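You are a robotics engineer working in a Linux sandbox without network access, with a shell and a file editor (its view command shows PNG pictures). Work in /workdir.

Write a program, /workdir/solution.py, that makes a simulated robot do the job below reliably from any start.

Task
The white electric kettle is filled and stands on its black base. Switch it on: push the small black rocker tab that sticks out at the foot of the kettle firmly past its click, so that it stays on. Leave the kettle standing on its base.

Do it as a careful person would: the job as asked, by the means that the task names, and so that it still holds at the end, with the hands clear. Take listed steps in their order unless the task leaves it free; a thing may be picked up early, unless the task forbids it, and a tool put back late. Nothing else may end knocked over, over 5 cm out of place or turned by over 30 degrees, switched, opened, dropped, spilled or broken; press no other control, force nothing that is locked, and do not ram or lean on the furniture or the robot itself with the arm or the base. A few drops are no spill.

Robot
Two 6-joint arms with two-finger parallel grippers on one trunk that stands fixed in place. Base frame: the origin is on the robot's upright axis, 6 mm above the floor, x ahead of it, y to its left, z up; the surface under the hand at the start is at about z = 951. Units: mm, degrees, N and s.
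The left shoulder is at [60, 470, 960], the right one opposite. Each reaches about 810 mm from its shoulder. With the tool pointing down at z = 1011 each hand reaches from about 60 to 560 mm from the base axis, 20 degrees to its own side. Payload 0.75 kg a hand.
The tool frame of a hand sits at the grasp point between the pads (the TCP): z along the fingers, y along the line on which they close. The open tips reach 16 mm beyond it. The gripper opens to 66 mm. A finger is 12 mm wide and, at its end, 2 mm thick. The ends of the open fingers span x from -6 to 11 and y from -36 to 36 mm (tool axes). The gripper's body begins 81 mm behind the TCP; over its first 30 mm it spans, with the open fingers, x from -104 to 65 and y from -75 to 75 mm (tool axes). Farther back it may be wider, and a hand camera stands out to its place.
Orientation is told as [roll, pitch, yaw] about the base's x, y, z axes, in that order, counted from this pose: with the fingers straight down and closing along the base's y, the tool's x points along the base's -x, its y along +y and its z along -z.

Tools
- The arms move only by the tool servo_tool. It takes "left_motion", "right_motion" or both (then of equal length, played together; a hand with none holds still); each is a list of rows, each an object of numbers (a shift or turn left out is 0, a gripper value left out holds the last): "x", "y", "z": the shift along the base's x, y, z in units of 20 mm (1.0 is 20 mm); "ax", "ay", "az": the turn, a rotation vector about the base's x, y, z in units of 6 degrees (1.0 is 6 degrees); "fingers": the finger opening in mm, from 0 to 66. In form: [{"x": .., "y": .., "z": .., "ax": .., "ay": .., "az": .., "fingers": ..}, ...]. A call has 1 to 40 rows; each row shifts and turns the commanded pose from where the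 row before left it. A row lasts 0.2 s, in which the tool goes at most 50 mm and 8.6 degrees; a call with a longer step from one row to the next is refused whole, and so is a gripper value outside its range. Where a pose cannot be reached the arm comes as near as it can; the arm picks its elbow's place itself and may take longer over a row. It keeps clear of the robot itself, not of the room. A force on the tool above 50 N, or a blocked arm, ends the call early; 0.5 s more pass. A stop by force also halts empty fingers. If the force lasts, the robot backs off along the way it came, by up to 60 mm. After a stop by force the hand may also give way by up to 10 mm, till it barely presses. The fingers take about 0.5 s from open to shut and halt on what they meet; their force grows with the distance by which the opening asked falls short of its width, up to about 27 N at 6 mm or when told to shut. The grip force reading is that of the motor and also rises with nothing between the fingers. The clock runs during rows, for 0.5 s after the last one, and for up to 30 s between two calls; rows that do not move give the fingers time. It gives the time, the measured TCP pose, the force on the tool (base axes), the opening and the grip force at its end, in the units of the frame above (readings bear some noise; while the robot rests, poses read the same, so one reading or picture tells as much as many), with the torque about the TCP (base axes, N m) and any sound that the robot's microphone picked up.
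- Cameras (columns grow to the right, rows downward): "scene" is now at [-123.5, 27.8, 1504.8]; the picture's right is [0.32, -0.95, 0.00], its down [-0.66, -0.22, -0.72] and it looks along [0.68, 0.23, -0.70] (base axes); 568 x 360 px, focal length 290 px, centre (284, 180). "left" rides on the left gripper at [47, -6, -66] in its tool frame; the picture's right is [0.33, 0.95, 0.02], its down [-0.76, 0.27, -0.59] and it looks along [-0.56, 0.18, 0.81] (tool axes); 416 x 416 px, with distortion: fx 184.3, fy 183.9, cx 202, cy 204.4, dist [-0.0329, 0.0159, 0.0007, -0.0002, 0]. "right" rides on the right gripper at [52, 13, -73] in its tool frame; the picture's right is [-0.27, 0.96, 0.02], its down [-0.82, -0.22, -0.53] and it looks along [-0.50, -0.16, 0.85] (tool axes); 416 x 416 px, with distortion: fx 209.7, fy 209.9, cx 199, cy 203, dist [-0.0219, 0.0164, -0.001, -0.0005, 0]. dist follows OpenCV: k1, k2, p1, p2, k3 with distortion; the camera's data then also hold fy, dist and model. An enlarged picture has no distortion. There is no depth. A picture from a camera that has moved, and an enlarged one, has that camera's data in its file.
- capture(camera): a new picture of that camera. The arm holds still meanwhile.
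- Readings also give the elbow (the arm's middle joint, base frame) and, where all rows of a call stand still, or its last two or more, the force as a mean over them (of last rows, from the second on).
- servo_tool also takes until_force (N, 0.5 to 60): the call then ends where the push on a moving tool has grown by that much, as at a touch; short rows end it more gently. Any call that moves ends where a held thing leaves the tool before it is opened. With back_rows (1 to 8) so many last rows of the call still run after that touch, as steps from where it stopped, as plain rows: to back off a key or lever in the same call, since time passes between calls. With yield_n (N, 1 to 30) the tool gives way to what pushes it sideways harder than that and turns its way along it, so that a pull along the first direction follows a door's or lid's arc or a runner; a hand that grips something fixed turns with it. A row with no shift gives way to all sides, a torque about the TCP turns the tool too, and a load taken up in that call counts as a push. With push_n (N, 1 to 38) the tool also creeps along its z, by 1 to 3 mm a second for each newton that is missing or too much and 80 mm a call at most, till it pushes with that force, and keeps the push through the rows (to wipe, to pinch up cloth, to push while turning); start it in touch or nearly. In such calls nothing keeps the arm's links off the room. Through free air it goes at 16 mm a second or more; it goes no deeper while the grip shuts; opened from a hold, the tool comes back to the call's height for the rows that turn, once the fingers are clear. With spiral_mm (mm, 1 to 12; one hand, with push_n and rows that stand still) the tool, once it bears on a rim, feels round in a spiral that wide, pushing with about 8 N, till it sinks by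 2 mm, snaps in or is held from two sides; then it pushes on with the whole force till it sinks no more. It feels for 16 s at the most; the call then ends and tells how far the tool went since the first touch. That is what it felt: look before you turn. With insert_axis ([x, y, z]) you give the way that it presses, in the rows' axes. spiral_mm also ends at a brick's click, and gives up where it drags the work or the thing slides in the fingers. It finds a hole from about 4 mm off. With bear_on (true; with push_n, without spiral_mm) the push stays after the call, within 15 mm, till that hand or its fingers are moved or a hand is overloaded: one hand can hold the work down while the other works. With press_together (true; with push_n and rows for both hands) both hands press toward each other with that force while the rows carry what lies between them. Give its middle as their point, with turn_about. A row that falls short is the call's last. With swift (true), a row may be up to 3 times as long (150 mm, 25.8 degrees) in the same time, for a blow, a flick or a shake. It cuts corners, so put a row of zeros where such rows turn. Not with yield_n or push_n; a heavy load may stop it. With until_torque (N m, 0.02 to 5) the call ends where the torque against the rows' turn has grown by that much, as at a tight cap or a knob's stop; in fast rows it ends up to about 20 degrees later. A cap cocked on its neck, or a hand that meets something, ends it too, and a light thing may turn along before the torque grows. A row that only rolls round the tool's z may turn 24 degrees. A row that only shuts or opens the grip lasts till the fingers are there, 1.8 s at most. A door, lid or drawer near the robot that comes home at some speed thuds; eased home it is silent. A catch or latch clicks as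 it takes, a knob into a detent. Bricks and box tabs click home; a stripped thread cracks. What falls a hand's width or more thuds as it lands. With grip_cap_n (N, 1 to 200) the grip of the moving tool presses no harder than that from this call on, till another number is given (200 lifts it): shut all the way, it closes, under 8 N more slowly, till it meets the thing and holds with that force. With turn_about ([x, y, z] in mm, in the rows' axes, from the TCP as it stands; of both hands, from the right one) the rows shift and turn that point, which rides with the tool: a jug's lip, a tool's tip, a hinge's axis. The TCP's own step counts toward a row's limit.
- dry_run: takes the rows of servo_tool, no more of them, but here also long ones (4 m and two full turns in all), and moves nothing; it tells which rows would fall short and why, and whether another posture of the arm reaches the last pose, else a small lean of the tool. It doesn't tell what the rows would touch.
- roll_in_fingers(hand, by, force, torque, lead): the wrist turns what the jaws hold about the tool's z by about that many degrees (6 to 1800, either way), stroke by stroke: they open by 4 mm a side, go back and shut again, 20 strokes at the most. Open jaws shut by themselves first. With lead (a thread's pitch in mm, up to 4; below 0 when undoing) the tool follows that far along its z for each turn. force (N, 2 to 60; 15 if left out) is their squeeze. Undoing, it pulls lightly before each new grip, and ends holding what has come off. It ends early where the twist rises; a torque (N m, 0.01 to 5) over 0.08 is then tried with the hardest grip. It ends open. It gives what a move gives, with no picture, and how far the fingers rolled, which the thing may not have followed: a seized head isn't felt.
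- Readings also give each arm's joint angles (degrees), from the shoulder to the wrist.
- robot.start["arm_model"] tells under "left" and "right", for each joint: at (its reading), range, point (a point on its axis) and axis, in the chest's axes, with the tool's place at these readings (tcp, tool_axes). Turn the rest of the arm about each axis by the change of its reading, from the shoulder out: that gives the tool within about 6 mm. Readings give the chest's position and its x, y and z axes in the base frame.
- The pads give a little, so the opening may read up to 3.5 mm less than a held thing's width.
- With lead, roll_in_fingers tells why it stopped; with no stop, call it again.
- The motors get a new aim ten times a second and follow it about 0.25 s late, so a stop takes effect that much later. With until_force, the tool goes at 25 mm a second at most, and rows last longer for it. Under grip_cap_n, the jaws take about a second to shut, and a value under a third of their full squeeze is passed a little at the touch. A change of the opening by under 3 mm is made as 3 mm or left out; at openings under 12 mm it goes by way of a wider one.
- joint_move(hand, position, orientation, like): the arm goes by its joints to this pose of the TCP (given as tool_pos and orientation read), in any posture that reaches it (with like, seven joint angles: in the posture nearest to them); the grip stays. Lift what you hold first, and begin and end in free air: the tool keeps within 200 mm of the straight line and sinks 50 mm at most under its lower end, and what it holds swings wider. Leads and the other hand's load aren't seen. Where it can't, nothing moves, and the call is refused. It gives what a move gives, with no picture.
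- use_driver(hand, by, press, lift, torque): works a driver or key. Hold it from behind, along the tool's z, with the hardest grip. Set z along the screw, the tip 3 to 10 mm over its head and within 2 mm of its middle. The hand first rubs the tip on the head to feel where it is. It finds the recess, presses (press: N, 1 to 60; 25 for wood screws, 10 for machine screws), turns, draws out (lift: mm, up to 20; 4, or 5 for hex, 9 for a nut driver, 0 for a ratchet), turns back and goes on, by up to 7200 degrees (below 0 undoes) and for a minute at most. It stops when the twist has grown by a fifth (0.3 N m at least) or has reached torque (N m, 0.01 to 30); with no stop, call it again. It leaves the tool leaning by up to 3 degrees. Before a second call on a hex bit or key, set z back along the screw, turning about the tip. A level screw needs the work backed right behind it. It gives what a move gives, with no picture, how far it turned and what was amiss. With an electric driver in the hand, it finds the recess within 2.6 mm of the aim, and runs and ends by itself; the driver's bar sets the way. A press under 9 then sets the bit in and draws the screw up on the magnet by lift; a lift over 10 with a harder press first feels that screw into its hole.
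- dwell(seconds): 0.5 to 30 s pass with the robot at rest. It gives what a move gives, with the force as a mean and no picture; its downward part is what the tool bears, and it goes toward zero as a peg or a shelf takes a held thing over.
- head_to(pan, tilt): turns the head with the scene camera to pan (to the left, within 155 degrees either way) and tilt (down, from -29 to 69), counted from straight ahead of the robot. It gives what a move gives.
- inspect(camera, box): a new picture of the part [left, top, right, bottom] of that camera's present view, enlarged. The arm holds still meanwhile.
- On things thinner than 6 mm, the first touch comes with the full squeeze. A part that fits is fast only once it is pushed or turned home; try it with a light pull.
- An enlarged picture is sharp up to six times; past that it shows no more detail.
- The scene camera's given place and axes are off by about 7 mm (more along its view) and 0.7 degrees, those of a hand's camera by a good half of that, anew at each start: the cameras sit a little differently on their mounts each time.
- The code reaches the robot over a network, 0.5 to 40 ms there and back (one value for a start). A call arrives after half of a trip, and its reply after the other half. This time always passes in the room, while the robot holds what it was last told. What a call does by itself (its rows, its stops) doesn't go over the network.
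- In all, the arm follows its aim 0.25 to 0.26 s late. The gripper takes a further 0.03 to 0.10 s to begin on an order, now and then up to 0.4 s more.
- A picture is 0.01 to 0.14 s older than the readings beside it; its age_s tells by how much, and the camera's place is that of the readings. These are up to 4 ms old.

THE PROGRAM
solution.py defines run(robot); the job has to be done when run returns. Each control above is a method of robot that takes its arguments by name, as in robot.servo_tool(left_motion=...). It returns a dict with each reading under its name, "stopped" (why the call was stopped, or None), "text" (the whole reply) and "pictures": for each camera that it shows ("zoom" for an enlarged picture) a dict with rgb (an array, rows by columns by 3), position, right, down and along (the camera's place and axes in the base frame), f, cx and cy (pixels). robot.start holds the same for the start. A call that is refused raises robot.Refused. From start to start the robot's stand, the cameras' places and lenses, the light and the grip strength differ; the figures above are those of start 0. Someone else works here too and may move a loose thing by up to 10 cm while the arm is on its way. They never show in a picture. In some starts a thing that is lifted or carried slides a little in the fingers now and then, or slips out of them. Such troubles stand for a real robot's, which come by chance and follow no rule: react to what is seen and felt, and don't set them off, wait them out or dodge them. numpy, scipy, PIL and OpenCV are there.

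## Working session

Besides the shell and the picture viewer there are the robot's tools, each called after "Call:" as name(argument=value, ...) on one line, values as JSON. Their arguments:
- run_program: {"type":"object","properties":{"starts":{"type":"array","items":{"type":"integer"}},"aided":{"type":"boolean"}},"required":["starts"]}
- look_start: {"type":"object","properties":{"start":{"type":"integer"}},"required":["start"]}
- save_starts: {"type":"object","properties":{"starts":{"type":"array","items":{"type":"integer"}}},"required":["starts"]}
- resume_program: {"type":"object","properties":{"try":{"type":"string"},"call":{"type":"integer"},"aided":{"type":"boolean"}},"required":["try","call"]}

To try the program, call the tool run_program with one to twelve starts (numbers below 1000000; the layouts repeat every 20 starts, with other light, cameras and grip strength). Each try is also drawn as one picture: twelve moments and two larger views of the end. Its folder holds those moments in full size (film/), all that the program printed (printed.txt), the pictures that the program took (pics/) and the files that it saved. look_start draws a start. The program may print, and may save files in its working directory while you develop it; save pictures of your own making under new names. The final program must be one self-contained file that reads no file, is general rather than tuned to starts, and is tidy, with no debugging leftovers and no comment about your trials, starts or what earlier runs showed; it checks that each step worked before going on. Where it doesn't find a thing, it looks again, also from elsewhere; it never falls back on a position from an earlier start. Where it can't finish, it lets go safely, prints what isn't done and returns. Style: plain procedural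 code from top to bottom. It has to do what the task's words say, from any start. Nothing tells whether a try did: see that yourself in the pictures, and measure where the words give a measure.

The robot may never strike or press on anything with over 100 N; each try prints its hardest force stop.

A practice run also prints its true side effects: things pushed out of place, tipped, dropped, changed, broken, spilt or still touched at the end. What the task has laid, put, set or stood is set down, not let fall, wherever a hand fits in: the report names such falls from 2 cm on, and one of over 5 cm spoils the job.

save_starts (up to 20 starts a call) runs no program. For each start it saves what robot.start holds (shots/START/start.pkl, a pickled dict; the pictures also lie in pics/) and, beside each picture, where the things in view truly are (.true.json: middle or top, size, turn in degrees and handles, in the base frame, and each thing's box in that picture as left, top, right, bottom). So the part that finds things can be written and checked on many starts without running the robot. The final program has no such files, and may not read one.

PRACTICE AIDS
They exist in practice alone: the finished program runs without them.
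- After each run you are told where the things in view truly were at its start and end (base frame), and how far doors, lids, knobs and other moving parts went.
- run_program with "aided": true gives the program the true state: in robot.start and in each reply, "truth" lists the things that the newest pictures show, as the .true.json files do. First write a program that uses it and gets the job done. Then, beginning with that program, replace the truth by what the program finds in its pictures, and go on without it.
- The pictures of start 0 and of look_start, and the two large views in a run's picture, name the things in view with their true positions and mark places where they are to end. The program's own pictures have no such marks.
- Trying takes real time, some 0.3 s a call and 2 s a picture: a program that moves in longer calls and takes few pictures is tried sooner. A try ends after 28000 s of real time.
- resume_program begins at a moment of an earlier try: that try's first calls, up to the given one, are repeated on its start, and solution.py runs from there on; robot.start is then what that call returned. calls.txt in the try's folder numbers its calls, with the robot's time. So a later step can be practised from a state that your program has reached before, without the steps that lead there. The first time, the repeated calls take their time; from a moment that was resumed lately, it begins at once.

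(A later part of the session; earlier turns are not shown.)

View /workdir/pics/z.png

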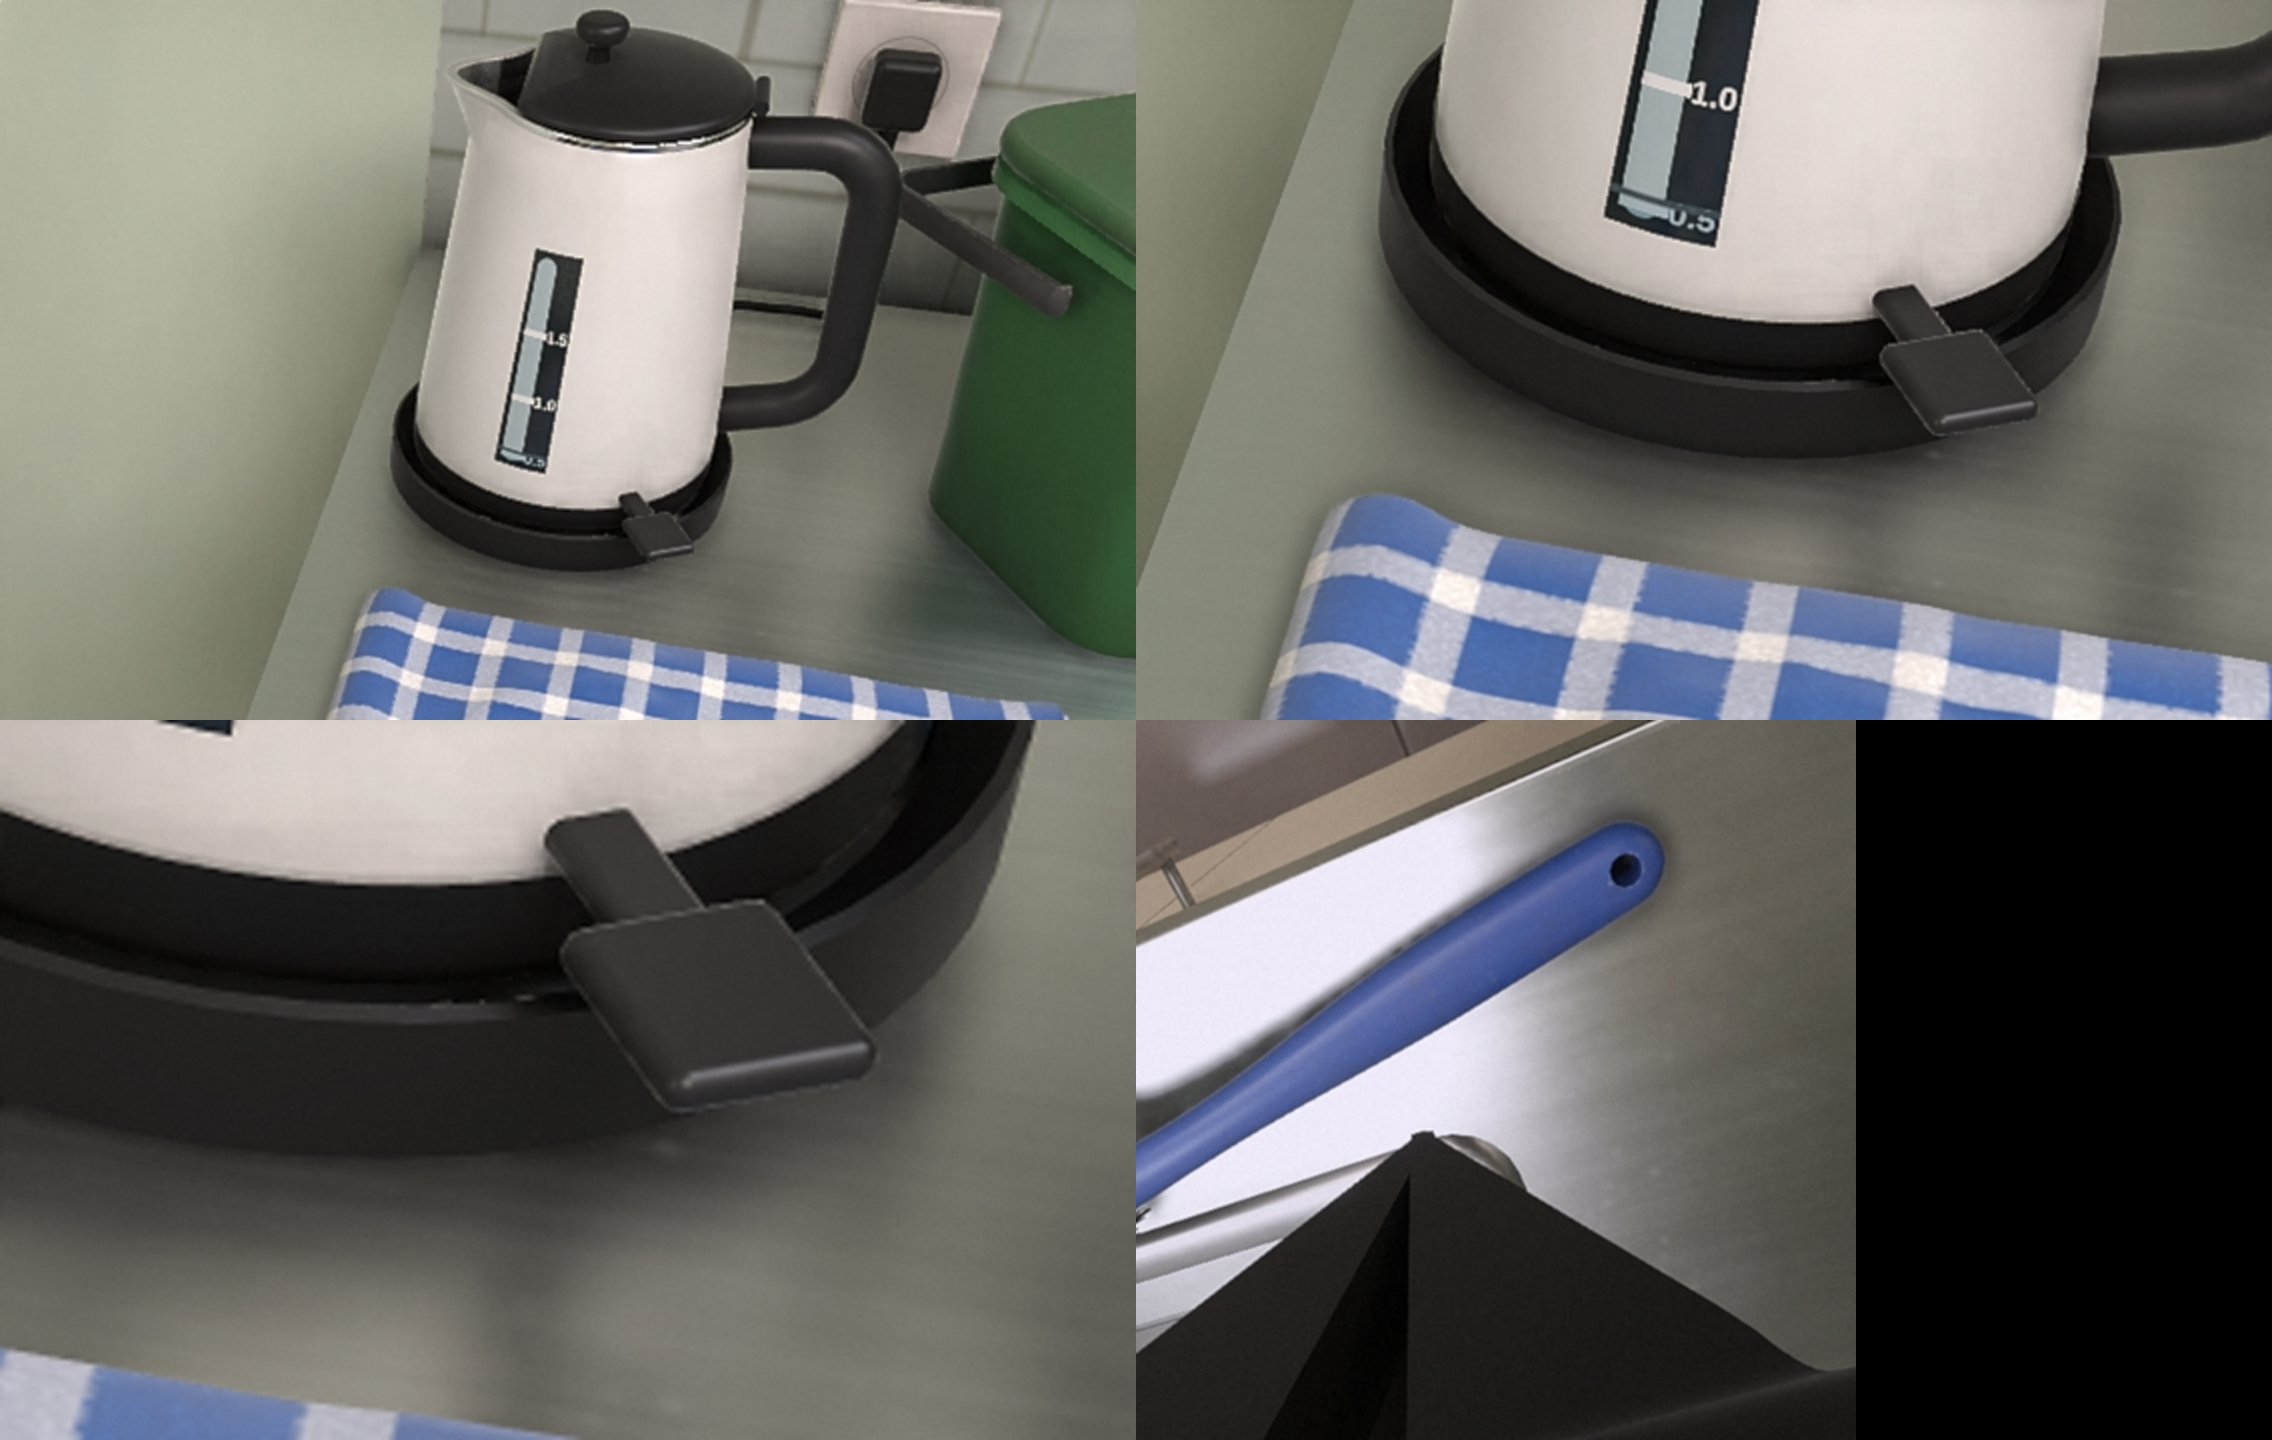

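```bash
cd /workdir; cat > solution.py <<'EOF'
import numpy as np, pickle, cv2
from scipy.spatial.transform import Rotation as Rot
np.set_printoptions(precision=1,suppress=True,linewidth=200)
R0=np.diag([-1.,1,-1])
def proj(p,X):
    d=np.array(X,float)-p['position']; z=d@p['along']
    return np.array([p['cx']+p['f']*(d@p['right'])/z,p['cy']+p['f']*(d@p['down'])/z])
def pose(r,h):
    return np.array(r[h+'_tool_pos']),Rot.from_euler('xyz',r[h+'_orientation'],degrees=True).as_matrix()@R0
def move(robot,r,h,P,R,step=30,**kw):
    p,Rc=pose(r,h)
    d=np.array(P)-p; w=Rot.from_matrix(R@Rc.T).as_rotvec(degrees=True)
    n=int(max(1,np.ceil(np.linalg.norm(d)/step),np.ceil(np.linalg.norm(w)/6)))
    row=dict(zip(('x','y','z','ax','ay','az'),map(float,np.r_[d/20,w/6]/n)))
    return robot.servo_tool(**{h+'_motion':[row]*n+[{}]*2},**kw)
def show(tag,r):
    sw=[x for x in r['truth'] if x['name']=='kettle switch'][0]
    extra=[l for l in r['text'].split('\n') if not l.startswith(('left','right','chest','head','t:'))]
    print(tag,r['t'],r['right_tool_pos'],r['right_orientation'],r['right_contact_force'],r.get('right_mean force'),sw['now'],sw['centre'],r['stopped'],extra)
def run(robot):
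    r=robot.start
    log=[]
    sw=[x for x in r['truth'] if x['name']=='kettle switch'][0]
    c=np.array(sw['centre']); inw=np.array(sw['pivot'])-c; inw/=np.linalg.norm(inw)
    yaw=np.degrees(np.arctan2(inw[1],inw[0]))
    R=Rot.from_euler('xyz',[0,-45,yaw+8],degrees=True).as_matrix()@R0
    if r['left_tool_pos'][1]<300:
        r=move(robot,r,'left',[250,330,1170],R0)
    r=robot.head_to(pan=0,tilt=33)
    def look(tag):
        a=robot.capture(camera='right')
        p=sc
        u=proj(p,c+inw*50+[0,0,40])
        b=robot.inspect(camera='scene',box=[int(u[0]-60),int(u[1]-38),int(u[0]+60),int(u[1]+38)])
        log.append((tag,r,a,b))
    sc=robot.capture(camera='scene')['pictures']['scene']
    up=np.array([0,0,1.])
    r=move(robot,r,'right',c-inw*170+up*160,R); show('far',r); look('far')
    r=move(robot,r,'right',c-inw*80+up*90,R); show('mid',r); look('mid')
    r=robot.servo_tool(right_motion=[{'fingers':0}])
    r=move(robot,r,'right',c-inw*15+up*60,R,15); show('hover',r); print(c-inw*15+up*60)
    r=move(robot,r,'right',c-inw*15+up*60,R,15); show('hover',r); look('hover')
    r=move(robot,r,'right',c-inw*10+up*36,R,8); show('low',r); look('low')
    for i in range(22):
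        r=robot.servo_tool(right_motion=[{'z':-0.1},{},{}]); show('dn%d'%i,r)
        if i%5==4: look('dn')
        if [x for x in r['truth'] if x['name']=='kettle switch'][0]['now']>13: break
    print(r['text'])
    look('pressed')
    r=robot.servo_tool(right_motion=[{'z':0.5}]*5+[{},{}]); show('up',r); look('up')
    r=move(robot,r,'right',c-inw*80+up*90,R); show('mid',r); look('mid')
    r=robot.dwell(seconds=10); show('dwell',r)
    pickle.dump(log,open('log.pkl','wb'))
EOF
```

```text
(no output)
```

Call:
run_program(starts=[0,4], aided=true)

```text
start 0: the program ran to its end; ended at 27 s after 26 calls; force stops 0; side effects: none; picture: runs/003_start0/film.png
truly, at the start (base frame, mm): kettle switch middle [568.0, 34.0, 991.0], turned to 0.0 degrees (shut 0.0, open 14.0); dish brush middle [345.0, -560.0, 973.0], turned -77.0 degrees
truly, at the end (base frame, mm): kettle switch middle [569.0, 34.0, 981.0], turned to 14.0 degrees (shut 0.0, open 14.0); tea towel middle [407.0, -11.0, 953.0], its own corners [[299.0, -194.0, 952.0], [304.0, -192.0, 953.0], [302.0, -185.0, 955.0], [302.0, -180.0, 957.0]], 26% lying open; kettle middle [667.0, 65.0, 1070.0], turned -86.0 degrees; kettle base middle [665.0, 98.0, 963.0], turned -86.0 degrees; kettle lid middle [666.0, 95.0, 1176.0], turned to -0.0 degrees (shut 0.0, open 82.0); food waste caddy middle [701.0, -218.0, 1049.0], turned -55.0 degrees; food waste caddy lid middle [700.0, -218.0, 1155.0], turned to -0.0 degrees (shut 0.0, open 108.0); food waste caddy handle middle [784.0, -159.0, 1111.0], turned to -94.0 degrees (shut -94.0, open 94.0); kettle base cord middle [853.0, 20.0, 973.0]; kettle base plug middle [905.0, -42.0, 1098.0], turned -86.0 degrees
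truly, parts that move: kettle switch turns from 0 (shut) to 14 (open) degrees: 0 at the start, 0 to 14 on the way, 14 at the end; kettle lid turns from 0 (shut) to 82 (open) degrees: -0 at the start, -0 to -0 on the way, -0 at the end; food waste caddy lid turns from 0 (shut) to 108 (open) degrees: -0 at the start, -0 to -0 on the way, -0 at the end; food waste caddy handle turns from -94 (shut) to 94 (open) degrees: -94 at the start, -94 to -94 on the way, -94 at the end
far 5.2 [424.1, -62.0, 1144.4] [0.0, -44.3, 40.3] [-10.3, -14.7, -9.2] [-10.22, -13.46, -7.76] 0.0 [568.0, 34.0, 991.0] None []
mid 7.0 [499.6, -7.8, 1079.7] [-0.2, -45.1, 41.8] [-17.5, -17.2, -5.9] [-16.01, -16.44, -7.02] 0.0 [568.0, 34.0, 991.0] None []
hover 10.1 [553.6, 25.7, 1048.3] [0.1, -44.8, 40.7] [-13.4, -12.4, -3.0] [-14.41, -14.66, -4.81] 0.0 [568.0, 34.0, 991.0] None []
[ 555.4   25.9 1051. ]
hover 11.2 [555.1, 25.2, 1053.4] [0.2, -45.3, 40.7] [-1.2, -1.0, 3.0] [-8.01, -6.99, -0.5] 0.0 [568.0, 34.0, 991.0] None []
low 13.0 [560.1, 30.1, 1005.2] [-0.6, -43.2, 41.6] [21.2, 23.1, 7.4] [20.3, 21.98, 7.13] 14.0 [569.0, 34.0, 981.0] None ['heard: click']
dn0 14.1 [560.1, 30.1, 1005.2] [-0.6, -43.3, 41.6] [20.4, 22.3, 8.6] [20.53, 22.34, 8.53] 14.0 [569.0, 34.0, 981.0] None []
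t: 14.1
left_tool_pos: [300.3, 470.8, 1157.6]
left_orientation: [0.1, 0.4, 0.0]
left_contact_force: [-1.0, 2.2, -1.9]
left_mean force: [-0.77, 0.92, -2.02]
left_moment: [-0.13, -0.25, -0.06]
left_gripper_width: 66.1
left_gripper_force: 0.1
left_joint angles: [-0.1, -19.3, 0.0, 90.9, -0.1, 108.8, -0.2]
left_elbow: [17.3, 469.9, 1263.1]
right_tool_pos: [560.1, 30.1, 1005.2]
right_orientation: [-0.6, -43.3, 41.6]
right_contact_force: [20.4, 22.3, 8.6]
right_mean force: [20.53, 22.34, 8.53]
right_moment: [-0.39, 0.34, -0.01]
right_gripper_width: 0.0
right_gripper_force: 20.8
right_joint angles: [46.0, 53.6, 0.0, 24.7, -4.2, 58.6, 5.4]
right_elbow: [252.0, -270.9, 1090.0]
right joints allow a turn about the tool's z of: [170.0, -180.0]
chest position: [-0.2, -0.3, 960.1]
chest axes: [[1.0, 0.0, 0.0002], [0.0, 1.0, 0.0001], [-0.0002, -0.0001, 1.0]]
head pan, tilt: [0.0, 33.1]
up 15.1 [558.9, 28.3, 1037.6] [-0.2, -45.0, 41.0] [-10.6, -10.9, -2.4] None 14.0 [569.0, 34.0, 981.0] None []
mid 16.8 [506.0, -7.3, 1059.4] [-0.5, -43.0, 41.2] [20.9, 22.3, 7.1] [20.5, 20.85, 6.53] 14.0 [569.0, 34.0, 981.0] None []
dwell 27.4 [505.9, -7.4, 1059.0] [-0.5, -42.9, 41.2] [21.2, 22.3, 6.4] [21.55, 22.44, 6.92] 14.0 [569.0, 34.0, 981.0] None []

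start 4: the program ran to its end; ended at 41 s after 41 calls; force stops 0; side effects: none; picture: runs/003_start4/film.png
truly, at the start (base frame, mm): kettle switch middle [533.0, -132.0, 880.0], turned to 0.0 degrees (shut 0.0, open 14.0); tea towel middle [388.0, -149.0, 847.0], its own corners [[270.0, -293.0, 846.0], [275.0, -292.0, 847.0], [274.0, -286.0, 849.0], [275.0, -282.0, 851.0]], 26% lying open; food waste caddy lid middle [654.0, -392.0, 1020.0], turned to -0.0 degrees (shut 0.0, open 108.0); kettle lid middle [626.0, -92.0, 1043.0], turned to -0.0 degrees (shut 0.0, open 82.0); food waste caddy middle [655.0, -392.0, 929.0], turned -80.0 degrees; kettle middle [623.0, -117.0, 950.0], turned -95.0 degrees; dish brush middle [276.0, -603.0, 863.0], turned -95.0 degrees; food waste caddy handle middle [734.0, -378.0, 982.0], turned to -94.0 degrees (shut -94.0, open 94.0); kettle base middle [626.0, -88.0, 856.0], turned -95.0 degrees
truly, at the end (base frame, mm): kettle switch middle [534.0, -131.0, 871.0], turned to 14.0 degrees (shut 0.0, open 14.0); tea towel middle [388.0, -149.0, 847.0], its own corners [[270.0, -293.0, 846.0], [275.0, -292.0, 847.0], [274.0, -286.0, 849.0], [275.0, -282.0, 851.0]], 26% lying open; kettle middle [623.0, -117.0, 950.0], turned -95.0 degrees; kettle lid middle [626.0, -91.0, 1043.0], turned to -0.0 degrees (shut 0.0, open 82.0); kettle base middle [626.0, -88.0, 856.0], turned -95.0 degrees; food waste caddy lid middle [654.0, -392.0, 1020.0], turned to -0.0 degrees (shut 0.0, open 108.0); food waste caddy middle [655.0, -392.0, 929.0], turned -80.0 degrees; kettle base cord middle [778.0, -181.0, 865.0]; food waste caddy handle middle [734.0, -378.0, 982.0], turned to -94.0 degrees (shut -94.0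, open 94.0); kettle base plug middle [815.0, -241.0, 974.0], turned -95.0 degrees
truly, parts that move: kettle switch turns from 0 (shut) to 14 (open) degrees: 0 at the start, 0 to 14 on the way, 14 at the end; food waste caddy lid turns from 0 (shut) to 108 (open) degrees: -0 at the start, -0 to -0 on the way, -0 at the end; kettle lid turns from 0 (shut) to 82 (open) degrees: -0 at the start, -0 to -0 on the way, -0 at the end; food waste caddy handle turns from -94 (shut) to 94 (open) degrees: -94 at the start, -94 to -94 on the way, -94 at the end; wall cupboard light button slides from 0 (shut) to 2 (open) mm: -0 at the start, -0 to -0 on the way, -0 at the end
 []
dn1 17.0 [526.6, -136.2, 916.8] [-0.2, -45.4, 33.6] [1.6, 1.1, 5.9] [1.98, 1.0, 6.96] 0.0 [533.0, -132.0, 880.0] None []
dn2 18.1 [527.1, -135.9, 914.4] [-0.3, -45.3, 33.6] [2.6, 1.6, 7.1] [2.23, 1.24, 6.84] 0.0 [533.0, -132.0, 880.0] None []
dn3 19.2 [526.6, -136.0, 912.1] [-0.2, -45.3, 33.6] [1.8, 2.7, 6.2] [1.45, 1.76, 6.61] 0.0 [533.0, -132.0, 880.0] None []
dn4 20.3 [526.5, -136.3, 910.0] [-0.3, -45.3, 33.7] [2.4, 2.8, 6.4] [1.6, 1.21, 6.7] 0.0 [533.0, -132.0, 880.0] None []
dn5 21.4 [526.1, -136.5, 908.8] [-0.2, -45.3, 33.7] [1.7, 1.3, 7.3] [2.01, 1.47, 6.72] 0.0 [533.0, -132.0, 880.0] None []
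dn6 22.5 [525.5, -136.6, 905.1] [-0.2, -45.2, 33.7] [-3.3, -2.4, 4.9] [1.44, 0.67, 6.63] 0.0 [533.0, -132.0, 880.0] None []
dn7 23.6 [525.7, -136.5, 903.8] [-0.3, -45.2, 33.7] [-0.6, -0.6, 7.1] [-0.25, -0.23, 6.46] 0.2 [533.0, -132.0, 880.0] None []
dn8 24.7 [526.5, -136.5, 902.8] [-0.3, -45.4, 33.6] [-1.2, 0.9, 6.6] [0.86, 0.44, 6.34] 1.8 [533.0, -132.0, 879.0] None []
dn9 25.8 [526.9, -136.3, 900.0] [-0.3, -45.4, 33.6] [2.1, 1.8, 7.3] [1.91, 1.27, 6.6] 5.8 [533.0, -132.0, 876.0] None []
dn10 26.9 [527.0, -136.0, 898.2] [-0.3, -45.4, 33.6] [2.0, 1.0, 7.6] [1.73, 1.78, 7.01] 14.0 [534.0, -131.0, 871.0] None ['heard: click']
t: 26.9
left_tool_pos: [252.6, 328.8, 1176.1]
left_orientation: [-0.5, 0.0, 0.2]
left_contact_force: [7.8, -7.6, 8.4]
left_mean force: [8.36, -7.53, 8.98]
left_moment: [-0.15, -0.37, 0.09]
left_gripper_width: 65.9
left_gripper_force: 0.0
left_joint angles: [35.8, -18.8, 0.0, 86.7, 0.5, 111.9, 36.2]
left_elbow: [27.1, 494.1, 1263.0]
right_tool_pos: [527.0, -136.0, 898.2]
right_orientation: [-0.3, -45.4, 33.6]
right_contact_force: [2.0, 1.0, 7.6]
right_mean force: [1.73, 1.78, 7.01]
right_moment: [-0.29, 0.37, -0.12]
right_gripper_width: 0.0
right_gripper_force: 25.0
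right_joint angles: [36.3, 25.5, 0.0, 98.3, -11.3, 11.2, 13.0]
right_elbow: [207.1, -362.1, 1205.0]
right joints allow a turn about the tool's z of: [160.0, -190.0]
chest position: [0.1, -0.0, 960.0]
chest axes: [[1.0, 0.0, 0.0], [0.0, 1.0, 0.0], [0.0, 0.0, 1.0]]
head pan, tilt: [0.0, 33.0]
heard: click
up 28.9 [523.3, -138.7, 919.0] [-0.3, -42.7, 33.5] [-0.3, -0.1, -10.4] [0.22, 0.4, -10.16] 14.0 [534.0, -131.0, 871.0] None []
mid 30.4 [466.8, -163.4, 980.4] [-0.3, -45.8, 34.3] [13.9, 9.6, -1.8] [13.61, 8.51, -2.4] 14.0 [534.0, -131.0, 871.0] None []
dwell 40.9 [466.0, -163.1, 980.8] [-0.2, -45.9, 34.2] [13.2, 9.5, -3.0] [13.9, 9.32, -2.9] 14.0 [534.0, -131.0, 871.0] None []
```

```bash
cd /workdir; head -12 runs/003_start4/printed.txt; python3 -c "
import pickle,cv2,numpy as np
for s in (0,4):
    log=pickle.load(open(f'runs/003_start{s}/log.pkl','rb'))
    ims=[]
    for tag,r,a,b in log:
        print(tag,r['right_tool_pos'],r['right_orientation'],r['right_joint angles'])
        im=np.zeros((416,416+568,3),np.uint8)
        im[:,:416]=a['pictures']['right']['rgb'][::-1,::-1,::-1]
        im[:360,416:]=b['pictures']['zoom']['rgb'][:,:,::-1]
        cv2.putText(im,tag,(430,400),0,1,(0,0,255),2)
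        ims.append(im)
    ims=(ims+[ims[0]*0]*8)[:8]
    cv2.imwrite(f'pics/l{s}.png',np.vstack([np.hstack(ims[k*2:k*2+2]) for k in range(4)]))
"
```

```text
far 7.2 [379.7, -206.4, 1039.5] [0.6, -44.5, 33.3] [5.4, 4.3, 6.3] [5.27, 3.68, 5.04] 0.0 [533.0, -132.0, 880.0] None []
mid 8.9 [458.0, -168.6, 970.2] [-0.2, -45.5, 34.4] [-3.5, -4.2, 4.7] [-7.77, -5.47, 2.23] 0.0 [533.0, -132.0, 880.0] None []
hover 12.0 [519.1, -138.1, 939.7] [0.0, -45.2, 34.3] [-13.0, -7.9, 0.7] [-12.86, -8.53, -0.43] 0.0 [533.0, -132.0, 880.0] None []
[ 519.5 -138.5  940. ]
hover 13.1 [520.1, -138.2, 940.0] [0.1, -45.0, 33.9] [-13.5, -8.8, -0.3] [-12.8, -9.61, -0.14] 0.0 [533.0, -132.0, 880.0] None []
low 14.8 [525.8, -136.5, 918.7] [-0.2, -45.1, 33.7] [-3.1, -1.3, 5.0] [-2.2, -2.11, 5.93] 0.0 [533.0, -132.0, 880.0] None []
dn0 15.9 [526.6, -136.1, 917.9] [-0.2, -45.3, 33.7] [0.7, 0.9, 6.9] [-0.21, -0.34, 6.3] 0.0 [533.0, -132.0, 880.0] None []
dn1 17.0 [526.6, -136.2, 916.8] [-0.2, -45.4, 33.6] [1.6, 1.1, 5.9] [1.98, 1.0, 6.96] 0.0 [533.0, -132.0, 880.0] None []
dn2 18.1 [527.1, -135.9, 914.4] [-0.3, -45.3, 33.6] [2.6, 1.6, 7.1] [2.23, 1.24, 6.84] 0.0 [533.0, -132.0, 880.0] None []
dn3 19.2 [526.6, -136.0, 912.1] [-0.2, -45.3, 33.6] [1.8, 2.7, 6.2] [1.45, 1.76, 6.61] 0.0 [533.0, -132.0, 880.0] None []
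dn4 20.3 [526.5, -136.3, 910.0] [-0.3, -45.3, 33.7] [2.4, 2.8, 6.4] [1.6, 1.21, 6.7] 0.0 [533.0, -132.0, 880.0] None []
dn5 21.4 [526.1, -136.5, 908.8] [-0.2, -45.3, 33.7] [1.7, 1.3, 7.3] [2.01, 1.47, 6.72] 0.0 [533.0, -132.0, 880.0] None []
far [424.1, -62.0, 1144.4] [0.0, -44.3, 40.3] [51.0, 10.3, 0.0, 71.4, -9.1, 54.9, 12.9]
mid [499.6, -7.8, 1079.7] [-0.2, -45.1, 41.8] [47.9, 29.2, 0.0, 55.4, -5.9, 50.6, 8.0]
hover [555.1, 25.2, 1053.4] [0.2, -45.3, 40.7] [46.0, 55.1, 0.0, 13.2, -3.9, 66.6, 5.3]
low [560.1, 30.1, 1005.2] [-0.6, -43.2, 41.6] [46.0, 53.8, 0.0, 24.3, -4.2, 58.9, 5.3]
pressed [560.1, 30.1, 1005.2] [-0.6, -43.3, 41.6] [46.0, 53.6, 0.0, 24.7, -4.2, 58.6, 5.4]
up [558.9, 28.3, 1037.6] [-0.2, -45.0, 41.0] [46.0, 55.1, 0.0, 16.2, -4.1, 63.9, 5.3]
mid [506.0, -7.3, 1059.4] [-0.5, -43.0, 41.2] [47.5, 31.7, 0.0, 54.2, -6.1, 51.5, 8.4]
far [379.7, -206.4, 1039.5] [0.6, -44.5, 33.3] [42.2, -13.6, 0.0, 119.8, -11.2, 30.0, 16.0]
mid [458.0, -168.6, 970.2] [-0.2, -45.5, 34.4] [38.4, 6.4, 0.0, 111.7, -10.6, 16.8, 12.9]
hover [520.1, -138.2, 940.0] [0.1, -45.0, 33.9] [36.4, 20.4, 0.0, 97.3, -5.5, 17.5, 7.0]
low [525.8, -136.5, 918.7] [-0.2, -45.1, 33.7] [36.3, 23.3, 0.0, 97.3, -8.3, 14.6, 9.9]
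dn [526.5, -136.3, 910.0] [-0.3, -45.3, 33.7] [36.3, 24.2, 0.0, 97.8, -9.5, 13.0, 11.1]
dn [526.9, -136.3, 900.0] [-0.3, -45.4, 33.6] [36.3, 25.2, 0.0, 98.3, -11.1, 11.4, 12.8]
pressed [527.0, -136.0, 898.2] [-0.3, -45.4, 33.6] [36.3, 25.5, 0.0, 98.3, -11.3, 11.2, 13.0]
up [523.3, -138.7, 919.0] [-0.3, -42.7, 33.5] [36.3, 23.2, 0.0, 96.1, -7.1, 18.3, 8.8]
mid [466.8, -163.4, 980.4] [-0.3, -45.8, 34.3] [38.2, 7.1, 0.0, 108.7, -9.8, 18.7, 12.0]
```

View /workdir/pics/l0.png

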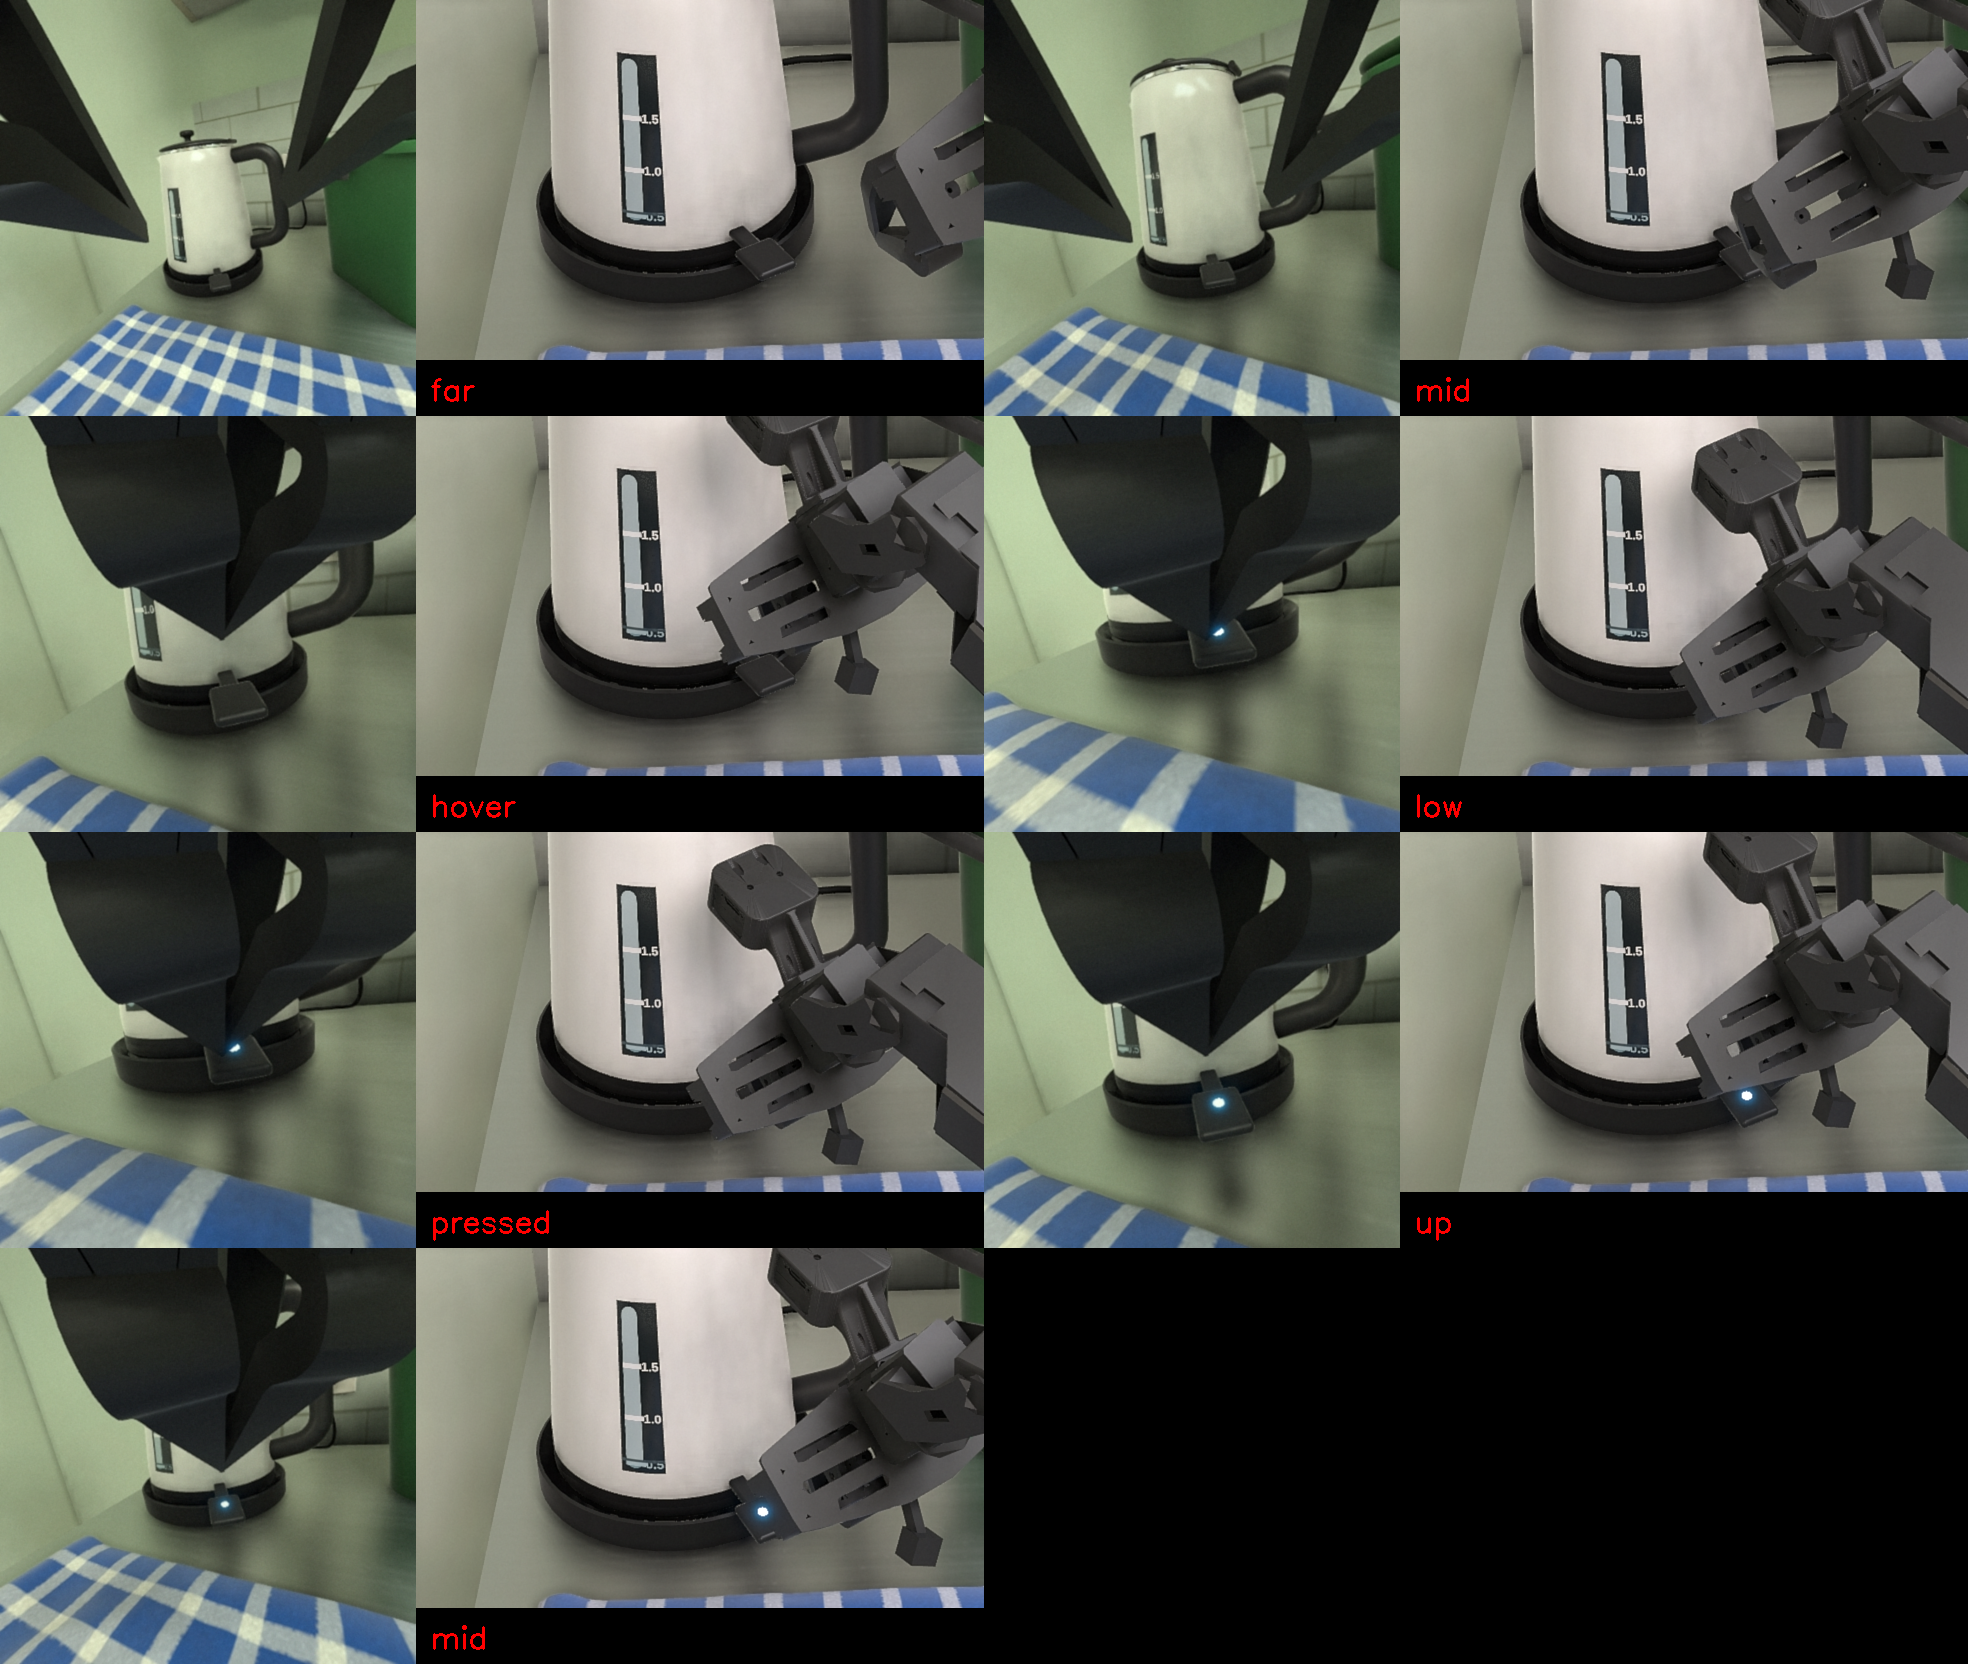

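Call:
save_starts(starts=[20,21,22,23,24,25,26,27,28,29,30,31,32,33,34,35,36,37,38,39])

```text
shots/20: start.pkl, pics/000_scene.true.json, pics/000_right.true.json, pics/000_left.true.json
shots/21: start.pkl, pics/000_scene.true.json, pics/000_right.true.json, pics/000_left.true.json
shots/22: start.pkl, pics/000_scene.true.json, pics/000_right.true.json, pics/000_left.true.json
shots/23: start.pkl, pics/000_scene.true.json, pics/000_right.true.json, pics/000_left.true.json
shots/24: start.pkl, pics/000_scene.true.json, pics/000_right.true.json, pics/000_left.true.json
shots/25: start.pkl, pics/000_scene.true.json, pics/000_right.true.json, pics/000_left.true.json
shots/26: start.pkl, pics/000_scene.true.json, pics/000_right.true.json, pics/000_left.true.json
shots/27: start.pkl, pics/000_scene.true.json, pics/000_right.true.json, pics/000_left.true.json
shots/28: start.pkl, pics/000_scene.true.json, pics/000_right.true.json, pics/000_left.true.json
shots/29: start.pkl, pics/000_scene.true.json, pics/000_right.true.json, pics/000_left.true.json
shots/30: start.pkl, pics/000_scene.true.json, pics/000_right.true.json, pics/000_left.true.json
shots/31: start.pkl, pics/000_scene.true.json, pics/000_right.true.json, pics/000_left.true.json
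shots/32: start.pkl, pics/000_scene.true.json, pics/000_right.true.json, pics/000_left.true.json
shots/33: start.pkl, pics/000_scene.true.json, pics/000_right.true.json, pics/000_left.true.json
shots/34: start.pkl, pics/000_scene.true.json, pics/000_right.true.json, pics/000_left.true.json
shots/35: start.pkl, pics/000_scene.true.json, pics/000_right.true.json, pics/000_left.true.json
shots/36: start.pkl, pics/000_scene.true.json, pics/000_right.true.json, pics/000_left.true.json
shots/37: start.pkl, pics/000_scene.true.json, pics/000_right.true.json, pics/000_left.true.json
shots/38: start.pkl, pics/000_scene.true.json, pics/000_right.true.json, pics/000_left.true.json
shots/39: start.pkl, pics/000_scene.true.json, pics/000_right.true.json, pics/000_left.true.json
```

Call:
save_starts(starts=[40,47,57,55,60,67,77,75,80,87,97,95,100,107,117,115,137,157,177,44])

```text
shots/40: start.pkl, pics/000_scene.true.json, pics/000_right.true.json, pics/000_left.true.json
shots/47: start.pkl, pics/000_scene.true.json, pics/000_right.true.json, pics/000_left.true.json
shots/57: start.pkl, pics/000_scene.true.json, pics/000_right.true.json, pics/000_left.true.json
shots/55: start.pkl, pics/000_scene.true.json, pics/000_right.true.json, pics/000_left.true.json
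shots/60: start.pkl, pics/000_scene.true.json, pics/000_right.true.json, pics/000_left.true.json
shots/67: start.pkl, pics/000_scene.true.json, pics/000_right.true.json, pics/000_left.true.json
shots/77: start.pkl, pics/000_scene.true.json, pics/000_right.true.json, pics/000_left.true.json
shots/75: start.pkl, pics/000_scene.true.json, pics/000_right.true.json, pics/000_left.true.json
shots/80: start.pkl, pics/000_scene.true.json, pics/000_right.true.json, pics/000_left.true.json
shots/87: start.pkl, pics/000_scene.true.json, pics/000_right.true.json, pics/000_left.true.json
shots/97: start.pkl, pics/000_scene.true.json, pics/000_right.true.json, pics/000_left.true.json
shots/95: start.pkl, pics/000_scene.true.json, pics/000_right.true.json, pics/000_left.true.json
shots/100: start.pkl, pics/000_scene.true.json, pics/000_right.true.json, pics/000_left.true.json
shots/107: start.pkl, pics/000_scene.true.json, pics/000_right.true.json, pics/000_left.true.json
shots/117: start.pkl, pics/000_scene.true.json, pics/000_right.true.json, pics/000_left.true.json
shots/115: start.pkl, pics/000_scene.true.json, pics/000_right.true.json, pics/000_left.true.json
shots/137: start.pkl, pics/000_scene.true.json, pics/000_right.true.json, pics/000_left.true.json
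shots/157: start.pkl, pics/000_scene.true.json, pics/000_right.true.json, pics/000_left.true.json
shots/177: start.pkl, pics/000_scene.true.json, pics/000_right.true.json, pics/000_left.true.json
shots/44: start.pkl, pics/000_scene.true.json, pics/000_right.true.json, pics/000_left.true.json
```

```bash
cd /workdir; python3 -c "
import pickle,json,numpy as np,os
for i in sorted(map(int,os.listdir('shots')),key=lambda i:(i%20,i)):
    s=pickle.load(open(f'shots/{i}/start.pkl','rb'))
    t=json.load(open(f'shots/{i}/pics/000_scene.true.json'))['things'][0]
    c=np.array(t['centre']);a=t['axis']
    print(i%20,i,c,'yaw',round(np.degrees(np.arctan2(a[0],-a[1]))),'arm %.1f'%np.linalg.norm(c-t['pivot']),'Dr',round(np.hypot(c[0]-60,c[1]+470)),'Dl',round(np.hypot(c[0]-60,c[1]-470)),np.round(s['left_tool_pos']),np.round(s['right_tool_pos']))
"
```

```text
0 0 [568.  34. 991.] yaw 34 arm 40.5 Dr 716 Dl 669 [ 300.  471. 1158.] [ 300. -470. 1158.]
0 20 [568.  34. 991.] yaw 34 arm 40.5 Dr 716 Dl 669 [ 300.  471. 1158.] [ 300. -470. 1158.]
0 40 [568.  34. 991.] yaw 34 arm 40.5 Dr 716 Dl 669 [ 301.  471. 1158.] [ 300. -470. 1158.]
0 60 [568.  34. 991.] yaw 34 arm 40.5 Dr 716 Dl 669 [ 300.  470. 1158.] [ 300. -470. 1158.]
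0 80 [568.  34. 991.] yaw 34 arm 40.5 Dr 716 Dl 669 [ 300.  470. 1158.] [ 300. -470. 1158.]
0 100 [568.  34. 991.] yaw 34 arm 40.5 Dr 716 Dl 669 [ 300.  471. 1158.] [ 300. -470. 1158.]
1 1 [577. -27. 986.] yaw 28 arm 41.6 Dr 681 Dl 717 [ 300.  471. 1157.] [ 300. -470. 1158.]
1 21 [577. -27. 986.] yaw 28 arm 41.6 Dr 681 Dl 717 [ 300.  471. 1157.] [ 300. -470. 1158.]
2 2 [514. -39. 913.] yaw 25 arm 36.7 Dr 626 Dl 682 [ 270.  106. 1142.] [ 263. -122. 1142.]
2 22 [514. -39. 913.] yaw 25 arm 36.7 Dr 626 Dl 682 [ 279.   81. 1141.] [ 257. -134. 1142.]
3 3 [577.  -5. 927.] yaw 31 arm 37.7 Dr 695 Dl 702 [ 259.  132. 1155.] [ 261. -128. 1155.]
3 23 [577.  -5. 927.] yaw 31 arm 37.7 Dr 695 Dl 702 [ 269.  112. 1156.] [ 271. -105. 1155.]
4 4 [ 533. -132.  880.] yaw 25 arm 36.7 Dr 581 Dl 766 [ 288.   36. 1107.] [ 343. -320. 1131.]
4 24 [ 533. -131.  880.] yaw 25 arm 36.2 Dr 582 Dl 765 [ 281.   72. 1108.] [ 327. -261. 1110.]
4 44 [ 533. -132.  880.] yaw 25 arm 36.7 Dr 581 Dl 766 [ 287.   45. 1107.] [ 386. -340. 1110.]
5 5 [549. -96. 904.] yaw 23 arm 37.2 Dr 616 Dl 748 [ 279.   80. 1132.] [ 310. -171. 1133.]
5 25 [549. -95. 904.] yaw 23 arm 36.8 Dr 616 Dl 747 [ 282.   70. 1132.] [ 307. -177. 1134.]
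6 6 [574.  36. 987.] yaw 33 arm 40.5 Dr 721 Dl 673 [ 300.  470. 1158.] [ 300. -471. 1157.]
6 26 [574.  36. 987.] yaw 33 arm 40.5 Dr 721 Dl 673 [ 301.  470. 1158.] [ 300. -471. 1157.]
7 7 [ 574.   36. 1015.] yaw 35 arm 41.0 Dr 721 Dl 673 [ 300.  470. 1157.] [ 300. -470. 1157.]
7 27 [ 574.   36. 1015.] yaw 35 arm 41.0 Dr 721 Dl 673 [ 300.  470. 1157.] [ 300. -470. 1157.]
7 47 [ 574.   36. 1015.] yaw 35 arm 41.0 Dr 721 Dl 673 [ 300.  470. 1157.] [ 300. -470. 1158.]
7 67 [ 574.   36. 1015.] yaw 35 arm 41.0 Dr 721 Dl 673 [ 300.  470. 1157.] [ 300. -470. 1158.]
7 87 [ 574.   36. 1015.] yaw 35 arm 41.0 Dr 721 Dl 673 [ 300.  470. 1157.] [ 300. -470. 1158.]
7 107 [ 574.   36. 1015.] yaw 35 arm 41.0 Dr 721 Dl 673 [ 300.  470. 1157.] [ 300. -470. 1157.]
8 8 [583. -11. 929.] yaw 35 arm 38.3 Dr 696 Dl 711 [ 278.   83. 1158.] [ 272. -101. 1158.]
8 28 [583. -11. 929.] yaw 35 arm 38.3 Dr 696 Dl 711 [ 265.  119. 1158.] [ 269. -110. 1158.]
9 9 [ 572. -106.  987.] yaw 26 arm 40.7 Dr 628 Dl 771 [ 300.  470. 1158.] [ 300. -470. 1157.]
9 29 [ 572. -106.  987.] yaw 26 arm 40.7 Dr 628 Dl 771 [ 300.  470. 1158.] [ 291. -204. 1217.]
10 10 [501.   9. 980.] yaw 35 arm 40.2 Dr 651 Dl 638 [ 300.  470. 1157.] [ 300. -470. 1157.]
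10 30 [501.   9. 980.] yaw 35 arm 40.2 Dr 651 Dl 638 [ 300.  470. 1157.] [ 300. -470. 1158.]
11 11 [ 571.  -54. 1002.] yaw 28 arm 42.1 Dr 659 Dl 732 [ 300.  470. 1158.] [ 300. -470. 1158.]
11 31 [ 571.  -54. 1002.] yaw 28 arm 42.1 Dr 659 Dl 732 [ 300.  470. 1158.] [ 300. -470. 1158.]
12 12 [547. -27. 891.] yaw 26 arm 36.7 Dr 658 Dl 696 [ 270.  106. 1119.] [ 260. -128. 1120.]
12 32 [547. -27. 891.] yaw 26 arm 36.7 Dr 658 Dl 696 [ 281.   75. 1119.] [ 304. -181. 1120.]
13 13 [506. -79. 900.] yaw 30 arm 36.7 Dr 593 Dl 707 [ 280.   76. 1128.] [ 312. -168. 1128.]
13 33 [506. -79. 900.] yaw 30 arm 36.7 Dr 593 Dl 707 [ 284.   61. 1128.] [ 310. -171. 1128.]
14 14 [495.  65. 907.] yaw 37 arm 37.2 Dr 690 Dl 594 [ 306.  180. 1136.] [ 285.  -56. 1135.]
14 34 [495.  65. 907.] yaw 37 arm 37.8 Dr 690 Dl 594 [ 308.  175. 1136.] [ 300. -470. 1157.]
15 15 [ 597.  -44. 1010.] yaw 23 arm 42.5 Dr 685 Dl 743 [ 300.  469. 1157.] [ 300. -470. 1158.]
15 35 [ 597.  -44. 1010.] yaw 23 arm 42.5 Dr 685 Dl 743 [ 300.  470. 1157.] [ 300. -470. 1158.]
15 55 [ 597.  -44. 1010.] yaw 23 arm 42.5 Dr 685 Dl 743 [ 300.  469. 1158.] [ 300. -470. 1157.]
15 75 [ 597.  -44. 1010.] yaw 23 arm 42.5 Dr 685 Dl 743 [ 300.  470. 1157.] [ 300. -469. 1157.]
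15 95 [ 597.  -44. 1010.] yaw 23 arm 42.5 Dr 685 Dl 743 [ 300.  470. 1157.] [ 300. -470. 1158.]
15 115 [ 597.  -44. 1010.] yaw 23 arm 42.5 Dr 685 Dl 743 [ 300.  470. 1157.] [ 300. -470. 1157.]
16 16 [515.  -6. 990.] yaw 34 arm 40.5 Dr 650 Dl 658 [ 300.  470. 1158.] [ 300. -470. 1158.]
16 36 [515.  -6. 990.] yaw 34 arm 40.5 Dr 650 Dl 658 [ 300.  470. 1158.] [ 300. -470. 1158.]
17 17 [ 578.   46. 1019.] yaw 29 arm 42.5 Dr 731 Dl 669 [ 300.  470. 1157.] [ 300. -470. 1158.]
17 37 [ 578.   46. 1019.] yaw 29 arm 42.5 Dr 731 Dl 669 [ 300.  470. 1157.] [ 300. -470. 1158.]
17 57 [ 578.   46. 1019.] yaw 29 arm 42.5 Dr 731 Dl 669 [ 300.  470. 1158.] [ 300. -470. 1158.]
17 77 [ 578.   46. 1019.] yaw 29 arm 42.5 Dr 731 Dl 669 [ 300.  470. 1158.] [ 300. -470. 1158.]
17 97 [ 578.   46. 1019.] yaw 29 arm 42.5 Dr 731 Dl 669 [ 301.  470. 1158.] [ 300. -470. 1158.]
17 117 [ 578.   46. 1019.] yaw 29 arm 42.5 Dr 731 Dl 669 [ 300.  470. 1158.] [ 300. -470. 1158.]
17 137 [ 578.   46. 1019.] yaw 29 arm 42.5 Dr 731 Dl 669 [ 300.  470. 1157.] [ 300. -470. 1158.]
17 157 [ 578.   46. 1019.] yaw 29 arm 42.5 Dr 731 Dl 669 [ 300.  470. 1158.] [ 300. -470. 1158.]
17 177 [ 578.   46. 1019.] yaw 29 arm 42.5 Dr 731 Dl 669 [ 300.  470. 1158.] [ 300. -470. 1158.]
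18 18 [553.  34. 879.] yaw 36 arm 35.8 Dr 705 Dl 658 [ 263.  124. 1107.] [ 263. -122. 1108.]
18 38 [553.  34. 879.] yaw 36 arm 35.8 Dr 705 Dl 658 [ 264.  120. 1107.] [ 268. -113. 1107.]
19 19 [589. -25. 975.] yaw 28 arm 40.7 Dr 691 Dl 724 [ 300.  470. 1157.] [ 300. -470. 1158.]
19 39 [589. -25. 975.] yaw 28 arm 40.7 Dr 691 Dl 724 [ 300.  470. 1157.] [ 300. -470. 1158.]
```

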